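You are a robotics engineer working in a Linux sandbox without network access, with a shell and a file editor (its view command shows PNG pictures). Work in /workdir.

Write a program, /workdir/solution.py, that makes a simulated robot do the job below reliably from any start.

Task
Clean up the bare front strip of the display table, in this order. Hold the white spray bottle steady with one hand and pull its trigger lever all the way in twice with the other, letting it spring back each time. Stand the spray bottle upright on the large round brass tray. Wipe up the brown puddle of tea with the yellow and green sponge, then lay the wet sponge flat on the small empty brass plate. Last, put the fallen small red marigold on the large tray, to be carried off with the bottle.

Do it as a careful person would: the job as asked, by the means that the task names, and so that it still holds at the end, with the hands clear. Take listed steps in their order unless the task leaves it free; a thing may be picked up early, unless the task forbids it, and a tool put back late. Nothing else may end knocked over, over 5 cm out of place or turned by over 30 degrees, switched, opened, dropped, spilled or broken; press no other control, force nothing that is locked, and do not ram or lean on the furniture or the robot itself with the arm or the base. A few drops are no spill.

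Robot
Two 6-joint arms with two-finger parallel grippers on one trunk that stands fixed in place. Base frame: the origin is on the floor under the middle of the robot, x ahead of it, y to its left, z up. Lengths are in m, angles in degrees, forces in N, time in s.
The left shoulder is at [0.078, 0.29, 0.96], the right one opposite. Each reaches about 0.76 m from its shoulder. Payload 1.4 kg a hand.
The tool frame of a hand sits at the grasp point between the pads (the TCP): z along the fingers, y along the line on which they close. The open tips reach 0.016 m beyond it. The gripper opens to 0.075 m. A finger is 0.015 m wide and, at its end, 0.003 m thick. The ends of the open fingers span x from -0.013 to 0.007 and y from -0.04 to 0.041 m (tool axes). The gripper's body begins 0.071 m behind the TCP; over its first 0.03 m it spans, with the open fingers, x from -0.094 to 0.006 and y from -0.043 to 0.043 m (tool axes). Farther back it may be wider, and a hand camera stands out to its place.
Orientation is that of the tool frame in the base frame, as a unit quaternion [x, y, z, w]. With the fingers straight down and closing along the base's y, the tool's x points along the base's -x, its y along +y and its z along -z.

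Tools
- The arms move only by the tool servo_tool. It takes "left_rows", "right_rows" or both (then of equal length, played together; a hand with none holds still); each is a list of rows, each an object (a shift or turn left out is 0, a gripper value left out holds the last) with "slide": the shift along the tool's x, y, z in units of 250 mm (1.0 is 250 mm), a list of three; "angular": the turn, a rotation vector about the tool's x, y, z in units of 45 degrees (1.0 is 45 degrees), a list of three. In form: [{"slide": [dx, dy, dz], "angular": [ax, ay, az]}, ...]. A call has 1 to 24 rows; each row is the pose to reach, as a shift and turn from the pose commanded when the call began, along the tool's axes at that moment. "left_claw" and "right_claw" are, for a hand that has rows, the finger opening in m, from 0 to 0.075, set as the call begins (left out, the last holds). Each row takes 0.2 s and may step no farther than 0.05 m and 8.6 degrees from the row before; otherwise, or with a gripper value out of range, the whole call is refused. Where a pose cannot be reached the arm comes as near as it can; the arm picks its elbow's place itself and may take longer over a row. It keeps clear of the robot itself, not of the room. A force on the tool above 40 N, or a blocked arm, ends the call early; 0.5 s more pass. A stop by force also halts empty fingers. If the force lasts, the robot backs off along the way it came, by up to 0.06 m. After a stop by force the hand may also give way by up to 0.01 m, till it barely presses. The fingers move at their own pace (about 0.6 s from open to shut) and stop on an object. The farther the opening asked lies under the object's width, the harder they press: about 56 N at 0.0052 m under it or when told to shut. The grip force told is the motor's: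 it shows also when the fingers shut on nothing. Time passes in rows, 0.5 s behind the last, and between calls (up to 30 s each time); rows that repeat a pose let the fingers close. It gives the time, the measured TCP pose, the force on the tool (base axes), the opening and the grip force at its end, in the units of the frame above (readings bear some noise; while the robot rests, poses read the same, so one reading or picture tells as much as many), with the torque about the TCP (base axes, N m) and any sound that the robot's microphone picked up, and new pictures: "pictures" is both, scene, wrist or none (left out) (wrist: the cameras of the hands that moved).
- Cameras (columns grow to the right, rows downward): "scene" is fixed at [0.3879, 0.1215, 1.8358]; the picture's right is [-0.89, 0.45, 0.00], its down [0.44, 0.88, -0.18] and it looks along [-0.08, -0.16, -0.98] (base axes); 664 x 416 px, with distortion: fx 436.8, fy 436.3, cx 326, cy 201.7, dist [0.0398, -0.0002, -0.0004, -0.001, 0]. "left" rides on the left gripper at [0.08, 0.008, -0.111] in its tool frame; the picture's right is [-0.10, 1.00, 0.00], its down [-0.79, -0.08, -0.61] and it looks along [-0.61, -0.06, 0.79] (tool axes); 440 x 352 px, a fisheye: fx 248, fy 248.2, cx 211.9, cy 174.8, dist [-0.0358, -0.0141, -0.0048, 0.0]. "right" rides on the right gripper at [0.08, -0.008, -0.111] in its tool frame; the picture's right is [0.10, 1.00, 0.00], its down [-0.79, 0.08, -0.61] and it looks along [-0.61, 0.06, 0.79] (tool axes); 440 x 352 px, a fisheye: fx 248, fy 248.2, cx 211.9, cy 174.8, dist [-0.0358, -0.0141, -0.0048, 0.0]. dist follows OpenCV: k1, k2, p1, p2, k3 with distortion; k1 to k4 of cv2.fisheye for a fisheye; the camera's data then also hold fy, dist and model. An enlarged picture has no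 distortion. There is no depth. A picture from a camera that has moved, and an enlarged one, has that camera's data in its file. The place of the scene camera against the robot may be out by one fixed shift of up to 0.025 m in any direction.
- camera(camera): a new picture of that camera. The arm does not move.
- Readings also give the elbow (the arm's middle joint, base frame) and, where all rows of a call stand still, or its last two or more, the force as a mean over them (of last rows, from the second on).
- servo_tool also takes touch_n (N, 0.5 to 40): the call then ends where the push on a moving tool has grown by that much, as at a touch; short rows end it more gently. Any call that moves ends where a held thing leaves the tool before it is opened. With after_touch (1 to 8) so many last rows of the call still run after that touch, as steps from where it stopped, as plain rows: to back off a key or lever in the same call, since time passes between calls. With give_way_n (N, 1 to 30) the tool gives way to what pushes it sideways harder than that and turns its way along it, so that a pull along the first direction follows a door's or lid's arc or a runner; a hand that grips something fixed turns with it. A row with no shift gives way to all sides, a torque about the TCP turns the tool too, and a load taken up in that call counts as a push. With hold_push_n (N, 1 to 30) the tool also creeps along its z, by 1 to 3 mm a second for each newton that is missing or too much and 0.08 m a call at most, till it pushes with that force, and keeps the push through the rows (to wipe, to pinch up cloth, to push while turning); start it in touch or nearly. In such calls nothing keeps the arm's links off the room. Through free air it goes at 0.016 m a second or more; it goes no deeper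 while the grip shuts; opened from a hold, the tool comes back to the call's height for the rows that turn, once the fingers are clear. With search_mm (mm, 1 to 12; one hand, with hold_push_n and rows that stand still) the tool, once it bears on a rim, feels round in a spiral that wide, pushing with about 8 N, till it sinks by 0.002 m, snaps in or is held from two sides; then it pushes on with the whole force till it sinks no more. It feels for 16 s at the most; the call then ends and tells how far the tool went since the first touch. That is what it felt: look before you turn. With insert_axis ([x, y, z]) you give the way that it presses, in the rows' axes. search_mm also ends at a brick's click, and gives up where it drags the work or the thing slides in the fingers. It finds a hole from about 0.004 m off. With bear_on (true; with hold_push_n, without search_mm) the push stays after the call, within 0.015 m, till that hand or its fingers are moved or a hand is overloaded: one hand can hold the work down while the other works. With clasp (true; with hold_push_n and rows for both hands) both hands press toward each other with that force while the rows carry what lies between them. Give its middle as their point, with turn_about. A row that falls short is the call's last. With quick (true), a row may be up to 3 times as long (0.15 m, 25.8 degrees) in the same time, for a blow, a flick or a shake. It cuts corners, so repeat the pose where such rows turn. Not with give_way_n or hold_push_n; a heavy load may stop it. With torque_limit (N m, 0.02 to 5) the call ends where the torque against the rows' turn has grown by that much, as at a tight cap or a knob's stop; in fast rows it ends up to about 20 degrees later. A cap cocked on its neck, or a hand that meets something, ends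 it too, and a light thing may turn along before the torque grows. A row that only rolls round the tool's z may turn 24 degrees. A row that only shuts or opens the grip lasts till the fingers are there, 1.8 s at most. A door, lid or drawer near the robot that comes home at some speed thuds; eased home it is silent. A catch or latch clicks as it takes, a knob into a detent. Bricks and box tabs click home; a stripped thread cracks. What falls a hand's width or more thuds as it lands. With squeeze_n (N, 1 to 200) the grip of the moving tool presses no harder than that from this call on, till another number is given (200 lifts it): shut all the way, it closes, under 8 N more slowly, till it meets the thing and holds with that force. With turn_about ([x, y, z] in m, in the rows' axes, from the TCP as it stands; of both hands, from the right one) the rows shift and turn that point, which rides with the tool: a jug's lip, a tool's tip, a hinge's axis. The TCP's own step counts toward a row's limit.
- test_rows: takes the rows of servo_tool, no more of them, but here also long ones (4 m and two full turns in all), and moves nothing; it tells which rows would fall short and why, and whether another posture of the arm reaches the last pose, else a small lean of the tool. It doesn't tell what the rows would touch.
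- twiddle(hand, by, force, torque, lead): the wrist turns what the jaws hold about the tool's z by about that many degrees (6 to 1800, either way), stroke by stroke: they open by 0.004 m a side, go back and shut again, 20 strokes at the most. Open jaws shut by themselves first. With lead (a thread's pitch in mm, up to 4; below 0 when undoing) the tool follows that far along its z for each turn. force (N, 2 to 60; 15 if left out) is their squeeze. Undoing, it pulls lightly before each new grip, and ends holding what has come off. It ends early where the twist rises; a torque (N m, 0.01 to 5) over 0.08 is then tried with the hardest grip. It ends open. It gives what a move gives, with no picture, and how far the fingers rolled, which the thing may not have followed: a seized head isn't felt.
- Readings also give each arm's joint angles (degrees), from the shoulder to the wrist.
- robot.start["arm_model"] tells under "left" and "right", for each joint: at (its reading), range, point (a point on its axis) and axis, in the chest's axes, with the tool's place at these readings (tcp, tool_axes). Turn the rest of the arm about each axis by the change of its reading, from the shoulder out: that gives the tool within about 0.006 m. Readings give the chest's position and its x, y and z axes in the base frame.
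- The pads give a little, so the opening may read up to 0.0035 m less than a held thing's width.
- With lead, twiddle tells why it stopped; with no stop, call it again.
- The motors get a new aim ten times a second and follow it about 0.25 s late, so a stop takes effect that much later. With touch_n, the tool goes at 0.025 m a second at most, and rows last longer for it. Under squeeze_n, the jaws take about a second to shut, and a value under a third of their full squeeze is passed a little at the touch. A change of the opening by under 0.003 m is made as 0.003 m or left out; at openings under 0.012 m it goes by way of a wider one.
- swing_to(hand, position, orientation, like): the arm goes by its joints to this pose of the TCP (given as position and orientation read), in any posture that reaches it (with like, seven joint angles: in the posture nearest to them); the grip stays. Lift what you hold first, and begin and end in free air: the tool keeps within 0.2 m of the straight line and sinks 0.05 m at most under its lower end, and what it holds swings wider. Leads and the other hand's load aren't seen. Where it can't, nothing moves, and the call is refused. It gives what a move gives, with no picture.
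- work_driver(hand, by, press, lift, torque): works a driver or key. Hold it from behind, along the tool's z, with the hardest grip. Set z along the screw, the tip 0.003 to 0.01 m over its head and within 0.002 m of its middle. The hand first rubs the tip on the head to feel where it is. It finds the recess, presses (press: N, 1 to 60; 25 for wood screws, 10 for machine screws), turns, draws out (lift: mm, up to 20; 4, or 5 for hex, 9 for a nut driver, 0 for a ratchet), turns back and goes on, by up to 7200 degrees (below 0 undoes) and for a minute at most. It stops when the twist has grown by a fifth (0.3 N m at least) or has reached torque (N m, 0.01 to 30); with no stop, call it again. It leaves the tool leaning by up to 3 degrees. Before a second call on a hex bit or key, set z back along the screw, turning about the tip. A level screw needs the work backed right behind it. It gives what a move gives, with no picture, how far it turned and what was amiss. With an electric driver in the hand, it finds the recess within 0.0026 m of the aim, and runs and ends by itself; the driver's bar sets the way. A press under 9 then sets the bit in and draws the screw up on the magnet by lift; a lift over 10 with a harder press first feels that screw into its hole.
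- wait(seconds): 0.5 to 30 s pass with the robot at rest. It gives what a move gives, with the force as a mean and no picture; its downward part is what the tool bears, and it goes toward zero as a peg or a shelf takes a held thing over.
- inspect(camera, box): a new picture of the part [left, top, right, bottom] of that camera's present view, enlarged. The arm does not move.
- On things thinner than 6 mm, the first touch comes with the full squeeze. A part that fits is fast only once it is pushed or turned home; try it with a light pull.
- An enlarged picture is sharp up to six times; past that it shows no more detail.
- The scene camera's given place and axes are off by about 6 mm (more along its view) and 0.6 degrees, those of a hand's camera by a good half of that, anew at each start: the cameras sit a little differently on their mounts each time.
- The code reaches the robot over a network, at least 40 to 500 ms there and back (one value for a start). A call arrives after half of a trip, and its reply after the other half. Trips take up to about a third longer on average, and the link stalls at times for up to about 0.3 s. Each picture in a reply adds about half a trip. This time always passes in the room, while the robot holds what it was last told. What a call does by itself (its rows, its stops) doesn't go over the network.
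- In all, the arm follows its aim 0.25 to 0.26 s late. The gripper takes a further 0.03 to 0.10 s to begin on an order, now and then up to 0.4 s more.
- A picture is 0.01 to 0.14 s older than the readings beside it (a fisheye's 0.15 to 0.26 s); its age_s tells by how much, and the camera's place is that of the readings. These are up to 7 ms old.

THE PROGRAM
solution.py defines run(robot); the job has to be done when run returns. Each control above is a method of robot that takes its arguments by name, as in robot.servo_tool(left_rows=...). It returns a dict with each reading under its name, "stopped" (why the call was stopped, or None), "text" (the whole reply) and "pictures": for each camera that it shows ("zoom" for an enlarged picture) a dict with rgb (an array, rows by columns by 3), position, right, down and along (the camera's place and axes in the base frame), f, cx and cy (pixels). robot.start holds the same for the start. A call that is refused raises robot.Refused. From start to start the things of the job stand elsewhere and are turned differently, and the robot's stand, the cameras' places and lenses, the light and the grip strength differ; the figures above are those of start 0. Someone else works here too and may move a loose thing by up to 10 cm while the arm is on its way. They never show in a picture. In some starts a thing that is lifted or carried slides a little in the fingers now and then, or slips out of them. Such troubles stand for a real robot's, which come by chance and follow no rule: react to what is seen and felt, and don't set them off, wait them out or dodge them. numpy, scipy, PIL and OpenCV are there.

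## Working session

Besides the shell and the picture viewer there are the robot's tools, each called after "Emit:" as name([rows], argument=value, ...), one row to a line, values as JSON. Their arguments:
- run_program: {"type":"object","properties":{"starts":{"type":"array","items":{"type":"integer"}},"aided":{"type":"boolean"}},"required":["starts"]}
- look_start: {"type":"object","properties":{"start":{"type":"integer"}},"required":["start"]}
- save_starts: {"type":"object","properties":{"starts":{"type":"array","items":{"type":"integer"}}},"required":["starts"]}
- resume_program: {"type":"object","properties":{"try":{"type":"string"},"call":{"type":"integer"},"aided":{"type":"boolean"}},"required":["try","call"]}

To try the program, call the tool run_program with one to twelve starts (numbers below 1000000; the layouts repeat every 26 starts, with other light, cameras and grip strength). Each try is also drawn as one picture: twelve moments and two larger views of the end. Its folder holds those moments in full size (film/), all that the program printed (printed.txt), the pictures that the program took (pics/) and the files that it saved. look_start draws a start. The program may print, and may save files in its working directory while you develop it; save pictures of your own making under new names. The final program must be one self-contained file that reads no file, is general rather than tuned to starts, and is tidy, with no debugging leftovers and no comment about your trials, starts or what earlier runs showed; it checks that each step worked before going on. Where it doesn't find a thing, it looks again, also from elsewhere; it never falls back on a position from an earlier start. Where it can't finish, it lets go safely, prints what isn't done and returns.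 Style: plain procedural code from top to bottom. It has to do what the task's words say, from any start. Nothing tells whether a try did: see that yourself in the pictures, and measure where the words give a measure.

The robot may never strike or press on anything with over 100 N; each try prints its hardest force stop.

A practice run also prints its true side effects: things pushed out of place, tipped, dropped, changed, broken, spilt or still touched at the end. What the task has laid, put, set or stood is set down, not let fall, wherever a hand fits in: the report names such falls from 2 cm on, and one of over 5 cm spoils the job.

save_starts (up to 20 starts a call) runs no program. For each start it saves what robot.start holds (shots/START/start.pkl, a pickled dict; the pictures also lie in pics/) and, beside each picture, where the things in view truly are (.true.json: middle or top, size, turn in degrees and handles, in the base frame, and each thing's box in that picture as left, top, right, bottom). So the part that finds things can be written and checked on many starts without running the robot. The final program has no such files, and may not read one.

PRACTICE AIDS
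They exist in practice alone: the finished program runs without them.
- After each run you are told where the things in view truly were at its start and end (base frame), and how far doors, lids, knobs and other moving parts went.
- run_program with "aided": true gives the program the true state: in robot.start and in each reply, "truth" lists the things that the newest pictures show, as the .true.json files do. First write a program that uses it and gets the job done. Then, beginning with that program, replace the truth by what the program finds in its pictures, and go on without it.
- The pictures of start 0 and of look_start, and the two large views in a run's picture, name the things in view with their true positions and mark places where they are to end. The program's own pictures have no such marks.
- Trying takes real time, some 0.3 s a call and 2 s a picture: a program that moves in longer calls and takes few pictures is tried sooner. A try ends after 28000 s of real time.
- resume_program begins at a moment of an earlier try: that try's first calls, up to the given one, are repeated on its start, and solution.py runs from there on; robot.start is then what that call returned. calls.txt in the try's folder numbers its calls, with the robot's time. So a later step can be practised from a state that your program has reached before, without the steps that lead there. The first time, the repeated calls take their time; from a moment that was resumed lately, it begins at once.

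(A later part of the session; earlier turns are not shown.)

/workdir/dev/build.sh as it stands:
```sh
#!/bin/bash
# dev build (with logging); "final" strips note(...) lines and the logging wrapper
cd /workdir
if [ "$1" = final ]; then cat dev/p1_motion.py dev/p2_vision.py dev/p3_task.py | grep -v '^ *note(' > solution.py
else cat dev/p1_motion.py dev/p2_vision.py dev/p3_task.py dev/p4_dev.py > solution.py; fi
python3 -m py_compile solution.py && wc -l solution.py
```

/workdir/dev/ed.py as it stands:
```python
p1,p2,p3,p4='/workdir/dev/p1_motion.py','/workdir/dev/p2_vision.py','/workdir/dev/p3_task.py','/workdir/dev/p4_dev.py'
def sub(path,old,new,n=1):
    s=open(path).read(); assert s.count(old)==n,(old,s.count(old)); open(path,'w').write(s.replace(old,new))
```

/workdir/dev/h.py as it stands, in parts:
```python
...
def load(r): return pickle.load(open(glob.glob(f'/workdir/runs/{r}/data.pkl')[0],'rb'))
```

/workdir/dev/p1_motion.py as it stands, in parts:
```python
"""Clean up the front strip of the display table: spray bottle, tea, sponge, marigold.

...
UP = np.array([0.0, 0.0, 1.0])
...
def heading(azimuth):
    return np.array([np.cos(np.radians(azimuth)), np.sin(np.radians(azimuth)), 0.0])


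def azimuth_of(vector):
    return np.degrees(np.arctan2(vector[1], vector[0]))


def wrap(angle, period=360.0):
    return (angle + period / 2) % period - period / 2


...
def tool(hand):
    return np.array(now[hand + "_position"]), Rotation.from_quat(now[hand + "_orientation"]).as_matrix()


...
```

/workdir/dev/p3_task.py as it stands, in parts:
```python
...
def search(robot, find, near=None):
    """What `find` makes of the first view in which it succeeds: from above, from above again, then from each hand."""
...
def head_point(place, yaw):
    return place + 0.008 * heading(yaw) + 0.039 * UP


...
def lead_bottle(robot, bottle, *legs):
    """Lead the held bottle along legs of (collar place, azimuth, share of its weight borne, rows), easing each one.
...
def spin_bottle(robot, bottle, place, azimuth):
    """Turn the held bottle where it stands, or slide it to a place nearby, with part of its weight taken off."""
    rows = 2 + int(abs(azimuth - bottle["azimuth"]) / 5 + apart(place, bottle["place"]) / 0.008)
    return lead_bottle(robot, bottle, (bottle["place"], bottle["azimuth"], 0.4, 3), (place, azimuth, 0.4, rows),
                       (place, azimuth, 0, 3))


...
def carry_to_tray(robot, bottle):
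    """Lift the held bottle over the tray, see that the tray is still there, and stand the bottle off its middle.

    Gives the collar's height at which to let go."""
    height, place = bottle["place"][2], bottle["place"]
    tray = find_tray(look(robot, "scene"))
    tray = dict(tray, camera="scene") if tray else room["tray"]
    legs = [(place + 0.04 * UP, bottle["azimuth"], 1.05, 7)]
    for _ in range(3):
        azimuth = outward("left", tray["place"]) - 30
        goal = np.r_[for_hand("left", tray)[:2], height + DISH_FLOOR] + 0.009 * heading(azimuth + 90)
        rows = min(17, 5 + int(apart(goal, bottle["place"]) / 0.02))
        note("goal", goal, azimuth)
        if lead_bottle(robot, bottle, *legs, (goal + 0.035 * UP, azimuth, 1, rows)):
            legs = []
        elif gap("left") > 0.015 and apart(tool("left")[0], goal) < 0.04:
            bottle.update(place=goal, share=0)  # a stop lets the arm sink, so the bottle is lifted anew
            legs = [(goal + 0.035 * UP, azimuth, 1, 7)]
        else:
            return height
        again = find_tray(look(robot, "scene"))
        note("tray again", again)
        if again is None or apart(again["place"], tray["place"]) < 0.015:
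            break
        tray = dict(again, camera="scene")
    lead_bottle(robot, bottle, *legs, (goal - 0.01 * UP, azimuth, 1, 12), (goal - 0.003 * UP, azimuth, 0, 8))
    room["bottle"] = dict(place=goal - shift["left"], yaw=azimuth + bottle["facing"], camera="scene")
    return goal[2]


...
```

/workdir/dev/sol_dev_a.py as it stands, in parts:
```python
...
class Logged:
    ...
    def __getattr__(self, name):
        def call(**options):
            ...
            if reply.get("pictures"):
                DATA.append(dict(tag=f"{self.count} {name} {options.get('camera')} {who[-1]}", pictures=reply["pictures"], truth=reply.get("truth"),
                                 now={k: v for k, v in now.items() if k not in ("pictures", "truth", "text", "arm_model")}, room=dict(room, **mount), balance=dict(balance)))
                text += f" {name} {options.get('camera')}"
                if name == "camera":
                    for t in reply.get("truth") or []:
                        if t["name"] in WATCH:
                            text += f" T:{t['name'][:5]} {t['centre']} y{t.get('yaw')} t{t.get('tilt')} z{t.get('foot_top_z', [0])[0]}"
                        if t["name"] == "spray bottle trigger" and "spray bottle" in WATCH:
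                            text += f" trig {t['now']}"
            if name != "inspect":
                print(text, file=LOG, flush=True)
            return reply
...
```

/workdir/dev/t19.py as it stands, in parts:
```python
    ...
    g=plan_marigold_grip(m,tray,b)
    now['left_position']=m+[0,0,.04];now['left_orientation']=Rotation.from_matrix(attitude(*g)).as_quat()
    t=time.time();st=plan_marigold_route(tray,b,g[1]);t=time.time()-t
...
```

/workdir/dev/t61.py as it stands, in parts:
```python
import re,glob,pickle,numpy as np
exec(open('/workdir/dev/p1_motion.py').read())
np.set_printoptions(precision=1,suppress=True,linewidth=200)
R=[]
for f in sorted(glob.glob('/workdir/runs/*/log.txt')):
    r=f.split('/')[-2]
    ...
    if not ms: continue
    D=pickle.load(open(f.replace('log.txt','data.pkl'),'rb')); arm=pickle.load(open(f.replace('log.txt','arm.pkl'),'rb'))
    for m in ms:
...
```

```bash
cd /workdir && cat > dev/t62.py <<'E'
import re,glob,pickle,numpy as np
exec(open('/workdir/dev/p1_motion.py').read())
np.set_printoptions(precision=1,suppress=True,linewidth=200)
def lean(d):
    T={t['name']:t for t in d['truth'] or []}
    if 'spray bottle trigger' not in T or 'spray bottle' not in T: return None
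    b,g=T['spray bottle'],T['spray bottle trigger']
    v=np.array(g['centre'])-b['centre']; az=azimuth_of(np.array(Rotation.from_quat(d['now']['left_orientation']).as_matrix()[:,1]))-90
    yaw=az+wrap(b['yaw']-az,180)
    return round(np.degrees(v@heading(yaw+90)/0.09),1), b['tilt']   # +: top leans to the hand's left
R={}
for f in sorted(glob.glob('/workdir/runs/*/log.txt')):
    r=f.split('/')[-2]
    if int(r[:3])<28 or int(r[:3])in(40,41,43,44,45): continue
    t=open(f).read()
    D=None
    for m in re.finditer(r'(\d+) grip<take_bottle l n6 .*? az (\S+) p (\S+) r (\S+) .*\n.*\n.*\n(\d+) lead_bottle<spin_bottle l n\d+ at \[.*?\] err \[.*?\] sag \[(.*?)\] az (\S+) p (\S+) r (\S+)',t):
        D=D or pickle.load(open(f.replace('log.txt','data.pkl'),'rb'))
        get=lambda n: next((d for d in D if d['tag'].startswith(f'{n} ')),None)
        a,b=lean(get(int(m[1])+1)),lean(get(int(m[5])+1))
        h=re.search(r'(\d+) lead_bottle<carry_to_tray(.*)',t[m.end():])
        c=lean(get(int(h[1])+1)) if h and 'STOP' not in h[2] else None
        sag=np.array(m[6].split(),float)
        R.setdefault(int(r[9:])%26,[]).append(f"{r[9:]} spin{float(m[7])-float(m[2]):.0f} r{m[4]} side{sag@heading(float(m[7])+90):.0f} "+' '.join('-' if x is None else f'{x[0]}/{x[1]}' for x in (a,b,c)))
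for l in sorted(R): print(l,' | '.join(R[l][:4]))
E
python3 dev/t62.py
```

```text
0 156 spin31 r-0.7 side-2 -0.2/0 -0.7/1 0.7/1 | 182 spin-17 r-5.6 side7 - - 2.3/3 | 494 spin-16 r-5.2 side4 - - 2.7/3
1 183 spin22 r0.6 side5 0.3/0 -0.1/0 1.1/2 | 261 spin22 r-0.2 side7 0.8/1 0.0/1 - | 261 spin1 r-1.1 side1 0.4/1 0.9/1 3.1/5 | 443 spin20 r0.9 side-1 -0.1/0 -0.1/0 1.1/2
2 158 spin-17 r2.7 side-3 -0.4/0 0.3/0 1.6/1 | 184 spin35 r3.5 side7 0.0/0 -0.4/0 0.6/1 | 418 spin41 r3.7 side15 0.2/0 -1.3/1 -0.3/1 | 470 spin34 r3.7 side8 0.2/0 0.1/0 1.3/1
3 185 spin34 r-0.2 side12 -0.4/0 -2.0/2 0.5/2 | 289 spin36 r-0.6 side12 0.0/0 -2.0/2 0.8/2 | 471 spin36 r-0.4 side13 0.2/0 -2.4/2 0.1/2
4 160 spin-8 r-0.4 side-0 0.5/0 0.2/0 -0.1/1 | 186 spin-9 r0.1 side0 0.1/0 0.6/0 1.2/1 | 290 spin25 r0.2 side3 -0.4/0 0.2/0 0.5/1
5 161 spin42 r-0.8 side4 -0.2/0 -0.0/0 -0.8/0 | 187 spin42 r-1.0 side1 -0.2/0 -0.4/0 -0.5/1
6 162 spin-54 r-5.0 side6 0.0/0 -1.5/2 -0.2/2
7 163 spin-39 r-1.7 side5 -1.0/1 - 0.5/1
8 164 spin-50 r5.1 side-10 -0.0/0 0.4/1 -1.3/3 | 450 spin-45 r4.9 side-12 0.1/0 -0.1/1 -1.8/2
9 165 spin-21 r-3.0 side-10 -0.0/0 0.1/0 -0.1/1 | 243 spin-20 r-2.4 side-10 -0.4/0 -0.3/0 -1.0/1
10 166 spin-26 r-3.9 side0 0.6/0 - -0.5/2
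11 141 spin-35 r-6.0 side11 -2.1/2 0.5/3 4.1/4 | 167 spin-35 r-5.8 side15 -1.5/2 0.5/3 3.7/4 | 427 spin-35 r-6.1 side13 -2.1/2 0.5/3 - | 427 spin-1 r-1.7 side2 -1.8/1 -0.5/1 -
12 168 spin-45 r5.3 side-8 - - -0.0/2 | 168 spin-45 r5.5 side-6 - - 0.5/3 | 246 spin-44 r5.2 side-4 1.1/1 - -0.1/3
13 169 spin34 r1.2 side-3 0.1/0 -0.1/0 -1.1/4
14 170 spin-22 r1.1 side5 0.2/0 0.5/0 1.3/2 | 222 spin-23 r0.8 side3 -0.4/0 0.1/0 1.6/2
15 171 spin-22 r-3.3 side5 0.4/0 0.6/1 2.0/3 | 301 spin-22 r-1.4 side0 -0.4/1 0.2/0 1.6/1
16 172 spin27 r-1.0 side1 -0.4/0 -0.2/0 -0.3/1
17 173 spin-31 r2.3 side-7 0.3/0 0.5/0 0.5/1 | 485 spin-30 r2.2 side-1 0.9/0 -0.0/0 0.2/0
18 148 spin-14 r2.3 side-5 0.2/0 0.1/0 -1.2/1 | 174 spin-8 r2.4 side-4 -0.9/1 -0.6/1 -1.5/1 | 174 spin-14 r2.4 side-5 0.2/0 0.1/0 -0.7/2 | 174 spin-14 r2.4 side-2 0.2/0 0.1/0 -1.1/1
19 149 spin-36 r0.9 side8 - - 4.2/4 | 149 spin-36 r0.9 side9 - - 4.2/4 | 175 spin-35 r0.7 side12 - - - | 175 spin-1 r1.5 side4 0.1/0 1.8/1 4.5/6
20 150 spin-26 r-2.7 side-5 0.0/0 0.2/0 -1.0/1 | 176 spin-20 r-2.6 side-3 0.2/0 0.1/0 -1.0/1 | 202 spin-25 r-2.1 side-6 -0.4/0 -0.2/0 -1.1/2 | 202 spin-22 r-1.9 side-8 -0.0/0 -0.3/0 -0.6/1
21 151 spin41 r0.3 side-0 -0.4/0 - 0.2/1 | 177 spin41 r-0.2 side9 - - 1.2/3 | 177 spin41 r1.1 side-0 - - -1.0/1 | 203 spin40 r1.0 side-6 -0.2/0 - -0.2/1
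22 152 spin26 r-2.1 side4 0.1/0 -0.9/0 - | 152 spin3 r-3.2 side2 0.3/1 1.3/1 0.8/3 | 178 spin26 r-2.0 side5 0.6/0 0.0/0 1.0/1
23 153 spin47 r-1.9 side1 -0.3/0 -0.2/0 1.1/1 | 179 spin52 r-2.3 side9 0.0/0 -0.7/1 0.2/1 | 283 spin48 r-2.3 side11 0.4/0 -0.7/1 0.4/1
24 154 spin-13 r-0.8 side-2 -0.2/1 0.2/0 -0.0/1 | 180 spin-19 r-0.5 side-2 -0.4/0 -0.2/0 0.4/1 | 284 spin-20 r-1.0 side0 -0.6/1 0.2/0 1.4/1 | 466 spin-19 r-1.0 side-5 -0.4/0 -0.2/0 1.4/1
25 155 spin-14 r1.6 side-7 -0.8/0 -0.2/0 - | 155 spin0 r-0.6 side3 0.2/0 0.2/0 - | 155 spin0 r-0.6 side2 0.2/1 0.2/1 - | 155 spin0 r0.9 side2 -0.2/0 0.2/0 -
```

```bash
cd /workdir && python3 - <<'E'
exec(open('/workdir/dev/ed.py').read())
sub(p3,'''    return lead_bottle(robot, bottle, (bottle["place"], bottle["azimuth"], 0.4, 3), (place, azimuth, 0.4, rows),
                       (place, azimuth, 0, 3))
''','''    held = lead_bottle(robot, bottle, (bottle["place"], bottle["azimuth"], 0.4, 3), (place, azimuth, 0.4, rows),
                       (place, azimuth, 0, 3))
    bottle["place"][:2] = (tool(bottle["hand"])[0] - head_point(0, azimuth + bottle["facing"]))[:2]
    return held
''')
sub(p3,'''            legs = [(goal + 0.035 * UP, azimuth, 1, 7)]
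''','''            legs = [(goal + 0.035 * UP, azimuth, 1, 5)]
''')
sub(p3,'''(goal - 0.01 * UP, azimuth, 1, 12), (goal - 0.003 * UP, azimuth, 0, 8))''','''(goal - 0.01 * UP, azimuth, 1, 11), (goal - 0.003 * UP, azimuth, 0, 7))''')
E
dev/build.sh
```

```text
1476 solution.py
```

Emit:
run_program(starts=[427,479,505,531,500,501,502,503,504,506,507,508], aided=true)

```text
start 427: the program ran to its end; ended at 205 s after 157 calls; force stops 0; side effects: none; picture: runs/053_start427/film.png
truly, at the start (base frame, m): spray bottle middle [0.583, -0.057, 0.885], turned -178.0 degrees; spray bottle trigger middle [0.62, -0.055, 0.975], turned to -0.0 degrees (shut 0.0, open 20.0); large brass tray middle [0.494, 0.349, 0.76], turned -172.0 degrees; sponge middle [0.455, -0.109, 0.766]; empty brass plate middle [0.478, -0.334, 0.758], turned 114.0 degrees; red marigold middle [0.537, 0.125, 0.762], turned 38.0 degrees; yellow sari doll middle [0.697, 0.001, 0.841], turned 90.0 degrees
truly, at the end (base frame, m): spray bottle middle [0.504, 0.322, 0.889], turned 159.0 degrees; spray bottle trigger middle [0.538, 0.309, 0.979], turned to -0.0 degrees (shut 0.0, open 20.0); large brass tray middle [0.494, 0.349, 0.76], turned -172.0 degrees; sponge middle [0.484, -0.335, 0.77]; empty brass plate middle [0.478, -0.334, 0.758], turned 114.0 degrees; red marigold middle [0.45, 0.409, 0.766], turned 19.0 degrees
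truly, parts that move: spray bottle trigger turns from 0 (shut) to 20 (open) degrees: -0 at the start, -0 to 20 on the way, -0 at the end; rose-frocked doll rider turns from -70 (shut) to 70 (open) degrees: -0 at the start, -0 to -0 on the way, -0 at the end; swing switch turns from 0 (shut) to 24 (open) degrees: -0 at the start, -0 to -0 on the way, -0 at the end; canopy tassel turns from -60 (shut) to 60 (open) degrees: 0 at the start, 0 to 0 on the way, 0 at the end; canopy tassel turns from -60 (shut) to 60 (open) degrees: 0 at the start, 0 to 0 on the way, 0 at the end; blue-frocked doll rider turns from -70 (shut) to 70 (open) degrees: -0 at the start, -0 to -0 on the way, -0 at the end; canopy tassel turns from -60 (shut) to 60 (open) degrees: 0 at the start, 0 to 0 on the way, 0 at the end; umbrella ride canopy turns from 0 (shut) to 360 (open) degrees: -0 at the start, -0 to -0 on the way, -0 at the end
The whole job is done.

start 479: the program ran to its end; ended at 230 s after 161 calls; force stops 0; side effects: none; picture: runs/053_start479/film.png
truly, at the start (base frame, m): spray bottle middle [0.583, -0.057, 0.885], turned -178.0 degrees; spray bottle trigger middle [0.62, -0.055, 0.975], turned to -0.0 degrees (shut 0.0, open 20.0); large brass tray middle [0.494, 0.349, 0.76], turned -172.0 degrees; sponge middle [0.455, -0.109, 0.766]; empty brass plate middle [0.478, -0.334, 0.758], turned 114.0 degrees; red marigold middle [0.537, 0.125, 0.762], turned 38.0 degrees; yellow sari doll middle [0.697, 0.001, 0.841], turned 90.0 degrees
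truly, at the end (base frame, m): spray bottle middle [0.49, 0.33, 0.889], turned 160.0 degrees; spray bottle trigger middle [0.525, 0.318, 0.979], turned to -0.0 degrees (shut 0.0, open 20.0); large brass tray middle [0.495, 0.351, 0.76], turned -172.0 degrees; sponge middle [0.484, -0.332, 0.77]; empty brass plate middle [0.478, -0.334, 0.758], turned 114.0 degrees; red marigold middle [0.512, 0.428, 0.766], turned 41.0 degrees
truly, parts that move: spray bottle trigger turns from 0 (shut) to 20 (open) degrees: -0 at the start, -0 to 20 on the way, -0 at the end; rose-frocked doll rider turns from -70 (shut) to 70 (open) degrees: -0 at the start, -0 to -0 on the way, -0 at the end; blue-frocked doll rider turns from -70 (shut) to 70 (open) degrees: -0 at the start, -0 to -0 on the way, -0 at the end; canopy tassel turns from -60 (shut) to 60 (open) degrees: 0 at the start, 0 to 0 on the way, 0 at the end; canopy tassel turns from -60 (shut) to 60 (open) degrees: 0 at the start, 0 to 0 on the way, 0 at the end; swing switch turns from 0 (shut) to 24 (open) degrees: -0 at the start, -0 to -0 on the way, -0 at the end; canopy tassel turns from -60 (shut) to 60 (open) degrees: 0 at the start, 0 to 0 on the way, 0 at the end; umbrella ride canopy turns from 0 (shut) to 360 (open) degrees: -0 at the start, -0 to -0 on the way, -0 at the end
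The whole job is done.

start 505: the program ran to its end; ended at 631 s after 381 calls; force stops 0; side effects: marigold step tipped; marigold step on the floor; picture: runs/053_start505/film.png
truly, at the start (base frame, m): spray bottle middle [0.583, -0.057, 0.885], turned -178.0 degrees; spray bottle trigger middle [0.62, -0.055, 0.975], turned to -0.0 degrees (shut 0.0, open 20.0); large brass tray middle [0.494, 0.349, 0.76], turned -172.0 degrees; sponge middle [0.455, -0.109, 0.766]; empty brass plate middle [0.478, -0.334, 0.758], turned 114.0 degrees; red marigold middle [0.537, 0.125, 0.762], turned 38.0 degrees; yellow sari doll middle [0.697, 0.001, 0.841], turned 90.0 degrees
truly, at the end (base frame, m): spray bottle middle [0.491, 0.324, 0.889], turned 161.0 degrees; spray bottle trigger middle [0.526, 0.312, 0.979], turned to -0.0 degrees (shut 0.0, open 20.0); large brass tray middle [0.494, 0.349, 0.76], turned -172.0 degrees; sponge middle [0.482, -0.334, 0.77]; empty brass plate middle [0.478, -0.334, 0.758], turned 114.0 degrees; red marigold middle [0.282, 0.205, 0.015], turned -96.0 degrees
truly, parts that move: spray bottle trigger turns from 0 (shut) to 20 (open) degrees: -0 at the start, -0 to 20 on the way, -0 at the end; rose-frocked doll rider turns from -70 (shut) to 70 (open) degrees: -0 at the start, -0 to -0 on the way, -0 at the end; canopy tassel turns from -60 (shut) to 60 (open) degrees: 0 at the start, 0 to 0 on the way, 0 at the end; canopy tassel turns from -60 (shut) to 60 (open) degrees: 0 at the start, 0 to 0 on the way, 0 at the end; swing switch turns from 0 (shut) to 24 (open) degrees: -0 at the start, -0 to -0 on the way, -0 at the end; blue-frocked doll rider turns from -70 (shut) to 70 (open) degrees: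 -0 at the start, -0 to -0 on the way, -0 at the end; umbrella ride canopy turns from 0 (shut) to 360 (open) degrees: -0 at the start, -0 to -0 on the way, -0 at the end; canopy tassel turns from -60 (shut) to 60 (open) degrees: 0 at the start, 0 to 0 on the way, 0 at the end
Not done, or not seen to be done: putting the marigold on the tray

start 531: the program ran to its end; ended at 200 s after 156 calls; force stops 0; side effects: none; picture: runs/053_start531/film.png
truly, at the start (base frame, m): spray bottle middle [0.583, -0.057, 0.885], turned -178.0 degrees; spray bottle trigger middle [0.62, -0.055, 0.975], turned to -0.0 degrees (shut 0.0, open 20.0); large brass tray middle [0.494, 0.349, 0.76], turned -172.0 degrees; sponge middle [0.455, -0.109, 0.766]; empty brass plate middle [0.478, -0.334, 0.758], turned 114.0 degrees; red marigold middle [0.537, 0.125, 0.762], turned 38.0 degrees
truly, at the end (base frame, m): spray bottle middle [0.494, 0.325, 0.889], turned 158.0 degrees; spray bottle trigger middle [0.528, 0.311, 0.979], turned to -0.0 degrees (shut 0.0, open 20.0); large brass tray middle [0.494, 0.349, 0.76], turned -172.0 degrees; sponge middle [0.48, -0.335, 0.77]; empty brass plate middle [0.478, -0.334, 0.758], turned 114.0 degrees; red marigold middle [0.508, 0.432, 0.766], turned 46.0 degrees
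truly, parts that move: spray bottle trigger turns from 0 (shut) to 20 (open) degrees: -0 at the start, -0 to 20 on the way, -0 at the end; rose-frocked doll rider turns from -70 (shut) to 70 (open) degrees: -0 at the start, -0 to -0 on the way, -0 at the end; blue-frocked doll rider turns from -70 (shut) to 70 (open) degrees: -0 at the start, -0 to -0 on the way, -0 at the end; swing switch turns from 0 (shut) to 24 (open) degrees: -0 at the start, -0 to -0 on the way, -0 at the end; canopy tassel turns from -60 (shut) to 60 (open) degrees: 0 at the start, 0 to 0 on the way, 0 at the end; canopy tassel turns from -60 (shut) to 60 (open) degrees: 0 at the start, 0 to 0 on the way, 0 at the end; umbrella ride canopy turns from 0 (shut) to 360 (open) degrees: -0 at the start, -0 to -0 on the way, -0 at the end; blonde doll's right arm turns from 0 (shut) to 130 (open) degrees: 61.5 at the start, 61.5 to 61.5 on the way, 61.5 at the end
The whole job is done.

start 500: the program ran to its end; ended at 290 s after 205 calls; force stops 0; side effects: none; picture: runs/053_start500/film.png
truly, at the start (base frame, m): spray bottle middle [0.473, -0.026, 0.885], turned 29.0 degrees; spray bottle trigger middle [0.441, -0.044, 0.975], turned to -0.0 degrees (shut 0.0, open 20.0); large brass tray middle [0.415, 0.302, 0.76], turned -3.0 degrees; sponge middle [0.355, -0.05, 0.766]; empty brass plate middle [0.416, -0.277, 0.758], turned 169.0 degrees; red marigold middle [0.466, 0.141, 0.762], turned -131.0 degrees; carousel switch middle [0.624, -0.429, 0.802], turned to -0.0 degrees (shut 0.0, open 24.0); umbrella switch middle [0.624, -0.382, 0.802], turned to -0.0 degrees (shut 0.0, open 24.0); lights switch middle [0.625, -0.476, 0.802], turned to 24.0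 degrees (shut 0.0, open 24.0); swing switch middle [0.624, -0.335, 0.802], turned to -0.0 degrees (shut 0.0, open 24.0); speed dial middle [0.625, -0.543, 0.813], turned to 60.0 degrees (shut 0.0, open 120.0); yellow sari doll middle [0.642, 0.018, 0.841], turned 90.0 degrees; small potted plant middle [0.623, -0.197, 0.825], turned -90.0 degrees; clay dancer figurine middle [0.591, 0.387, 0.823], turned 2.0 degrees
truly, at the end (base frame, m): spray bottle middle [0.428, 0.305, 0.889], turned -31.0 degrees; spray bottle trigger middle [0.396, 0.324, 0.979], turned to -0.0 degrees (shut 0.0, open 20.0); large brass tray middle [0.415, 0.302, 0.76], turned -3.0 degrees; sponge middle [0.417, -0.277, 0.77]; empty brass plate middle [0.416, -0.277, 0.758], turned 169.0 degrees; red marigold middle [0.372, 0.224, 0.766], turned -56.0 degrees
truly, parts that move: spray bottle trigger turns from 0 (shut) to 20 (open) degrees: -0 at the start, -0 to 20 on the way, -0 at the end; carousel switch turns from 0 (shut) to 24 (open) degrees: -0 at the start, -0 to -0 on the way, -0 at the end; umbrella switch turns from 0 (shut) to 24 (open) degrees: -0 at the start, -0 to -0 on the way, -0 at the end; lights switch turns from 0 (shut) to 24 (open) degrees: 24 at the start, 24 to 24 on the way, 24 at the end; swing switch turns from 0 (shut) to 24 (open) degrees: -0 at the start, -0 to -0 on the way, -0 at the end; speed dial turns from 0 (shut) to 120 (open) degrees: 60 at the start, 60 to 60 on the way, 60 at the end; canopy tassel turns from -60 (shut) to 60 (open) degrees: 0 at the start, 0 to 0 on the way, -0 at the end; rose-frocked doll rider turns from -70 (shut) to 70 (open) degrees: -0 at the start, -0 to -0 on the way, -0 at the end
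The whole job is done.

start 501: the program ran to its end; ended at 221 s after 166 calls; force stops 0; side effects: none; picture: runs/053_start501/film.png
truly, at the start (base frame, m): spray bottle middle [0.585, -0.014, 0.885], turned -160.0 degrees; spray bottle trigger middle [0.62, -0.002, 0.975], turned to -0.0 degrees (shut 0.0, open 20.0); large brass tray middle [0.489, 0.353, 0.76], turned -178.0 degrees; sponge middle [0.402, -0.05, 0.766]; empty brass plate middle [0.494, -0.235, 0.758], turned -177.0 degrees; red marigold middle [0.591, 0.116, 0.762], turned -50.0 degrees
truly, at the end (base frame, m): spray bottle middle [0.498, 0.369, 0.889], turned 159.0 degrees; large brass tray middle [0.49, 0.353, 0.76], turned -178.0 degrees; sponge middle [0.498, -0.233, 0.77]; empty brass plate middle [0.494, -0.235, 0.758], turned -177.0 degrees; red marigold middle [0.457, 0.277, 0.766], turned 47.0 degrees
truly, parts that move: spray bottle trigger turns from 0 (shut) to 20 (open) degrees: -0 at the start, -0 to 20 on the way, -0 at the end; swing switch turns from 0 (shut) to 24 (open) degrees: -0 at the start, -0 to -0 on the way, -0 at the end; canopy tassel turns from -60 (shut) to 60 (open) degrees: 0 at the start, 0 to 0 on the way, 0 at the end; rose-frocked doll rider turns from -70 (shut) to 70 (open) degrees: -0 at the start, -0 to -0 on the way, -0 at the end; blue-frocked doll rider turns from -70 (shut) to 70 (open) degrees: -0 at the start, -0 to -0 on the way, -0 at the end; canopy tassel turns from -60 (shut) to 60 (open) degrees: 0 at the start, 0 to 0 on the way, 0 at the end; umbrella ride canopy turns from 0 (shut) to 360 (open) degrees: -0 at the start, -0 to -0 on the way, -0 at the end; umbrella switch turns from 0 (shut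) to 24 (open) degrees: -0 at the start, -0 to -0 on the way, -0 at the end
The whole job is done.

start 502: the program ran to its end; ended at 242 s after 191 calls; force stops 0; side effects: none; picture: runs/053_start502/film.png
truly, at the start (base frame, m): spray bottle middle [0.491, -0.059, 0.885], turned -162.0 degrees; spray bottle trigger middle [0.526, -0.048, 0.975], turned to -0.0 degrees (shut 0.0, open 20.0); large brass tray middle [0.472, 0.261, 0.76], turned -86.0 degrees; sponge middle [0.344, -0.056, 0.766]; empty brass plate middle [0.368, -0.281, 0.758], turned 166.0 degrees; red marigold middle [0.552, 0.07, 0.762], turned -179.0 degrees; small potted plant middle [0.629, -0.164, 0.825], turned -90.0 degrees; yellow sari doll middle [0.648, 0.051, 0.841], turned 90.0 degrees
truly, at the end (base frame, m): spray bottle middle [0.502, 0.299, 0.889], turned 144.0 degrees; large brass tray middle [0.472, 0.261, 0.76], turned -86.0 degrees; sponge middle [0.372, -0.279, 0.77]; empty brass plate middle [0.368, -0.281, 0.758], turned 166.0 degrees; red marigold middle [0.452, 0.202, 0.766], turned -116.0 degrees
truly, parts that move: spray bottle trigger turns from 0 (shut) to 20 (open) degrees: -0 at the start, -0 to 20 on the way, -0 at the end; swing switch turns from 0 (shut) to 24 (open) degrees: -0 at the start, -0 to -0 on the way, -0 at the end; canopy tassel turns from -60 (shut) to 60 (open) degrees: 0 at the start, 0 to 0 on the way, 0 at the end; canopy tassel turns from -60 (shut) to 60 (open) degrees: 0 at the start, 0 to 0 on the way, 0 at the end; rose-frocked doll rider turns from -70 (shut) to 70 (open) degrees: -0 at the start, -0 to -0 on the way, -0 at the end; blue-frocked doll rider turns from -70 (shut) to 70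 (open) degrees: -0 at the start, -0 to -0 on the way, -0 at the end; canopy tassel turns from -60 (shut) to 60 (open) degrees: 0 at the start, 0 to 0 on the way, 0 at the end; blonde doll's right arm turns from 0 (shut) to 130 (open) degrees: 61.5 at the start, 61.5 to 61.5 on the way, 61.5 at the end
The whole job is done.

start 503: the program ran to its end; ended at 221 s after 181 calls; force stops 0; side effects: none; picture: runs/053_start503/film.png
truly, at the start (base frame, m): spray bottle middle [0.625, -0.103, 0.885], turned 27.0 degrees; spray bottle trigger middle [0.592, -0.12, 0.975], turned to -0.0 degrees (shut 0.0, open 20.0); large brass tray middle [0.507, 0.299, 0.76], turned 114.0 degrees; sponge middle [0.47, -0.1, 0.766]; empty brass plate middle [0.584, -0.272, 0.758], turned 13.0 degrees; red marigold middle [0.628, 0.009, 0.762], turned 48.0 degrees
truly, at the end (base frame, m): spray bottle middle [0.511, 0.322, 0.889], turned -30.0 degrees; spray bottle trigger middle [0.479, 0.341, 0.979], turned to -0.0 degrees (shut 0.0, open 20.0); large brass tray middle [0.507, 0.299, 0.76], turned 114.0 degrees; sponge middle [0.587, -0.274, 0.77]; empty brass plate middle [0.584, -0.272, 0.758], turned 13.0 degrees; red marigold middle [0.479, 0.24, 0.766], turned 135.0 degrees
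truly, parts that move: spray bottle trigger turns from 0 (shut) to 20 (open) degrees: -0 at the start, -0 to 20 on the way, -0 at the end; swing switch turns from 0 (shut) to 24 (open) degrees: -0 at the start, -0 to -0 on the way, -0 at the end; umbrella switch turns from 0 (shut) to 24 (open) degrees: -0 at the start, -0 to -0 on the way, -0 at the end; carousel switch turns from 0 (shut) to 24 (open) degrees: -0 at the start, -0 to -0 on the way, -0 at the end; canopy tassel turns from -60 (shut) to 60 (open) degrees: 0 at the start, 0 to 0 on the way, 0 at the end; canopy tassel turns from -60 (shut) to 60 (open) degrees: 0 at the start, 0 to 0 on the way, 0 at the end; rose-frocked doll rider turns from -70 (shut) to 70 (open) degrees: -0 at the start, -0 to -0 on the way, -0 at the end; canopy tassel turns from -60 (shut) to 60 (open) degrees: 0 at the start, 0 to 0 on the way, 0 at the end
The whole job is done.

start 504: the program ran to its end; ended at 335 s after 187 calls; force stops 0; side effects: none; picture: runs/053_start504/film.png
truly, at the start (base frame, m): spray bottle middle [0.544, -0.089, 0.885], turned -102.0 degrees; spray bottle trigger middle [0.552, -0.053, 0.975], turned to -0.0 degrees (shut 0.0, open 20.0); large brass tray middle [0.441, 0.253, 0.76], turned -80.0 degrees; sponge middle [0.409, -0.141, 0.766]; empty brass plate middle [0.376, -0.321, 0.758], turned -46.0 degrees; red marigold middle [0.507, 0.014, 0.762], turned 130.0 degrees; small potted plant middle [0.673, -0.233, 0.825], turned -90.0 degrees
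truly, at the end (base frame, m): spray bottle middle [0.457, 0.261, 0.889], turned 142.0 degrees; spray bottle trigger middle [0.486, 0.238, 0.979], turned to -0.0 degrees (shut 0.0, open 20.0); large brass tray middle [0.445, 0.25, 0.76], turned -78.0 degrees; sponge middle [0.381, -0.322, 0.77]; empty brass plate middle [0.376, -0.321, 0.758], turned -46.0 degrees; red marigold middle [0.405, 0.181, 0.766], turned -149.0 degrees
truly, parts that move: spray bottle trigger turns from 0 (shut) to 20 (open) degrees: -0 at the start, -0 to 20 on the way, -0 at the end; swing switch turns from 0 (shut) to 24 (open) degrees: -0 at the start, -0 to -0 on the way, -0 at the end; umbrella switch turns from 0 (shut) to 24 (open) degrees: -0 at the start, -0 to -0 on the way, -0 at the end; carousel switch turns from 0 (shut) to 24 (open) degrees: -0 at the start, -0 to -0 on the way, -0 at the end; lights switch turns from 0 (shut) to 24 (open) degrees: 24 at the start, 24 to 24 on the way, 24 at the end; blonde doll's left arm turns from 0 (shut) to 130 (open) degrees: 6 at the start, 6 to 6 on the way, 6 at the end; blonde doll's right arm turns from 0 (shut) to 130 (open) degrees: 61.5 at the start, 61.5 to 61.5 on the way, 61.5 at the end; speed dial turns from 0 (shut) to 120 (open) degrees: 60 at the start, 60 to 60 on the way, 60 at the end
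The whole job is done.

start 506: the program ran to its end; ended at 259 s after 190 calls; force stops 0; side effects: none; picture: runs/053_start506/film.png
truly, at the start (base frame, m): spray bottle middle [0.481, -0.093, 0.885], turned -176.0 degrees; spray bottle trigger middle [0.518, -0.091, 0.975], turned to -0.0 degrees (shut 0.0, open 20.0); large brass tray middle [0.433, 0.261, 0.76], turned 146.0 degrees; sponge middle [0.353, -0.135, 0.766]; empty brass plate middle [0.447, -0.311, 0.758], turned -132.0 degrees; red marigold middle [0.499, 0.018, 0.762], turned -162.0 degrees; small potted plant middle [0.626, -0.214, 0.825], turned -90.0 degrees; yellow sari doll middle [0.645, 0.001, 0.841], turned 90.0 degrees
truly, at the end (base frame, m): spray bottle middle [0.439, 0.286, 0.889], turned 142.0 degrees; spray bottle trigger middle [0.468, 0.263, 0.979], turned to -0.0 degrees (shut 0.0, open 20.0); large brass tray middle [0.433, 0.261, 0.76], turned 146.0 degrees; sponge middle [0.454, -0.313, 0.77]; empty brass plate middle [0.447, -0.311, 0.758], turned -132.0 degrees; red marigold middle [0.418, 0.182, 0.766], turned -70.0 degrees
truly, parts that move: spray bottle trigger turns from 0 (shut) to 20 (open) degrees: -0 at the start, -0 to 20 on the way, -0 at the end; canopy tassel turns from -60 (shut) to 60 (open) degrees: 0 at the start, 0 to 0 on the way, 0 at the end; swing switch turns from 0 (shut) to 24 (open) degrees: -0 at the start, -0 to -0 on the way, -0 at the end; canopy tassel turns from -60 (shut) to 60 (open) degrees: 0 at the start, 0 to 0 on the way, 0 at the end; canopy tassel turns from -60 (shut) to 60 (open) degrees: 0 at the start, 0 to 0 on the way, 0 at the end; rose-frocked doll rider turns from -70 (shut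) to 70 (open) degrees: -0 at the start, -0 to -0 on the way, -0 at the end; blue-frocked doll rider turns from -70 (shut) to 70 (open) degrees: -0 at the start, -0 to -0 on the way, -0 at the end; canopy tassel turns from -60 (shut) to 60 (open) degrees: 0 at the start, 0 to 0 on the way, 0 at the end
The whole job is done.

start 507: the program ran to its end; ended at 259 s after 173 calls; force stops 0; side effects: none; picture: runs/053_start507/film.png
truly, at the start (base frame, m): spray bottle middle [0.491, -0.118, 0.885], turned 100.0 degrees; spray bottle trigger middle [0.498, -0.154, 0.975], turned to -0.0 degrees (shut 0.0, open 20.0); large brass tray middle [0.44, 0.307, 0.76], turned 150.0 degrees; sponge middle [0.343, -0.12, 0.766]; empty brass plate middle [0.384, -0.275, 0.758], turned 85.0 degrees; red marigold middle [0.547, -0.017, 0.762], turned -142.0 degrees
truly, at the end (base frame, m): spray bottle middle [0.447, 0.291, 0.889], turned 152.0 degrees; spray bottle trigger middle [0.48, 0.274, 0.979], turned to -0.0 degrees (shut 0.0, open 20.0); large brass tray middle [0.44, 0.307, 0.76], turned 150.0 degrees; sponge middle [0.386, -0.273, 0.77]; empty brass plate middle [0.384, -0.275, 0.758], turned 85.0 degrees; red marigold middle [0.404, 0.237, 0.766], turned -69.0 degrees
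truly, parts that move: spray bottle trigger turns from 0 (shut) to 20 (open) degrees: -0 at the start, -0 to 20 on the way, -0 at the end; rose-frocked doll rider turns from -70 (shut) to 70 (open) degrees: -0 at the start, -0 to -0 on the way, -0 at the end; blue-frocked doll rider turns from -70 (shut) to 70 (open) degrees: -0 at the start, -0 to -0 on the way, -0 at the end; canopy tassel turns from -60 (shut) to 60 (open) degrees: 0 at the start, 0 to 0 on the way, 0 at the end; canopy tassel turns from -60 (shut) to 60 (open) degrees: 0 at the start, 0 to 0 on the way, 0 at the end; swing switch turns from 0 (shut) to 24 (open) degrees: -0 at the start, -0 to -0 on the way, -0 at the end; canopy tassel turns from -60 (shut) to 60 (open) degrees: 0 at the start, 0 to 0 on the way, 0 at the end; umbrella ride canopy turns from 0 (shut) to 360 (open) degrees: -0 at the start, -0 to -0 on the way, -0 at the end
The whole job is done.

start 508: the program ran to its end; ended at 278 s after 192 calls; force stops 0; side effects: none; picture: runs/053_start508/film.png
truly, at the start (base frame, m): spray bottle middle [0.527, -0.079, 0.885], turned 78.0 degrees; spray bottle trigger middle [0.52, -0.114, 0.975], turned to -0.0 degrees (shut 0.0, open 20.0); large brass tray middle [0.433, 0.204, 0.76], turned 90.0 degrees; sponge middle [0.405, -0.093, 0.766]; empty brass plate middle [0.441, -0.314, 0.758], turned 148.0 degrees; red marigold middle [0.485, 0.038, 0.762], turned -52.0 degrees; yellow sari doll middle [0.657, 0.001, 0.841], turned 90.0 degrees; clay dancer figurine middle [0.641, 0.337, 0.823], turned 2.0 degrees
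truly, at the end (base frame, m): spray bottle middle [0.433, 0.212, 0.889], turned -41.0 degrees; spray bottle trigger middle [0.405, 0.236, 0.979], turned to -0.0 degrees (shut 0.0, open 20.0); large brass tray middle [0.433, 0.204, 0.76], turned 90.0 degrees; sponge middle [0.445, -0.316, 0.77]; empty brass plate middle [0.441, -0.314, 0.758], turned 148.0 degrees; red marigold middle [0.382, 0.141, 0.766], turned 30.0 degrees
truly, parts that move: spray bottle trigger turns from 0 (shut) to 20 (open) degrees: -0 at the start, -0 to 20 on the way, -0 at the end; swing switch turns from 0 (shut) to 24 (open) degrees: -0 at the start, -0 to -0 on the way, -0 at the end; umbrella switch turns from 0 (shut) to 24 (open) degrees: -0 at the start, -0 to -0 on the way, -0 at the end; carousel switch turns from 0 (shut) to 24 (open) degrees: -0 at the start, -0 to -0 on the way, -0 at the end; blonde doll's left arm turns from 0 (shut) to 130 (open) degrees: 6 at the start, 6 to 6 on the way, 6 at the end; blonde doll's right arm turns from 0 (shut) to 130 (open) degrees: 61.5 at the start, 61.5 to 61.5 on the way, 61.5 at the end; lights switch turns from 0 (shut) to 24 (open) degrees: 24 at the start, 24 to 24 on the way, 24 at the end; rose-frocked doll rider turns from -70 (shut) to 70 (open) degrees: -0 at the start, -0 to -0 on the way, -0 at the end
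The whole job is done.
```

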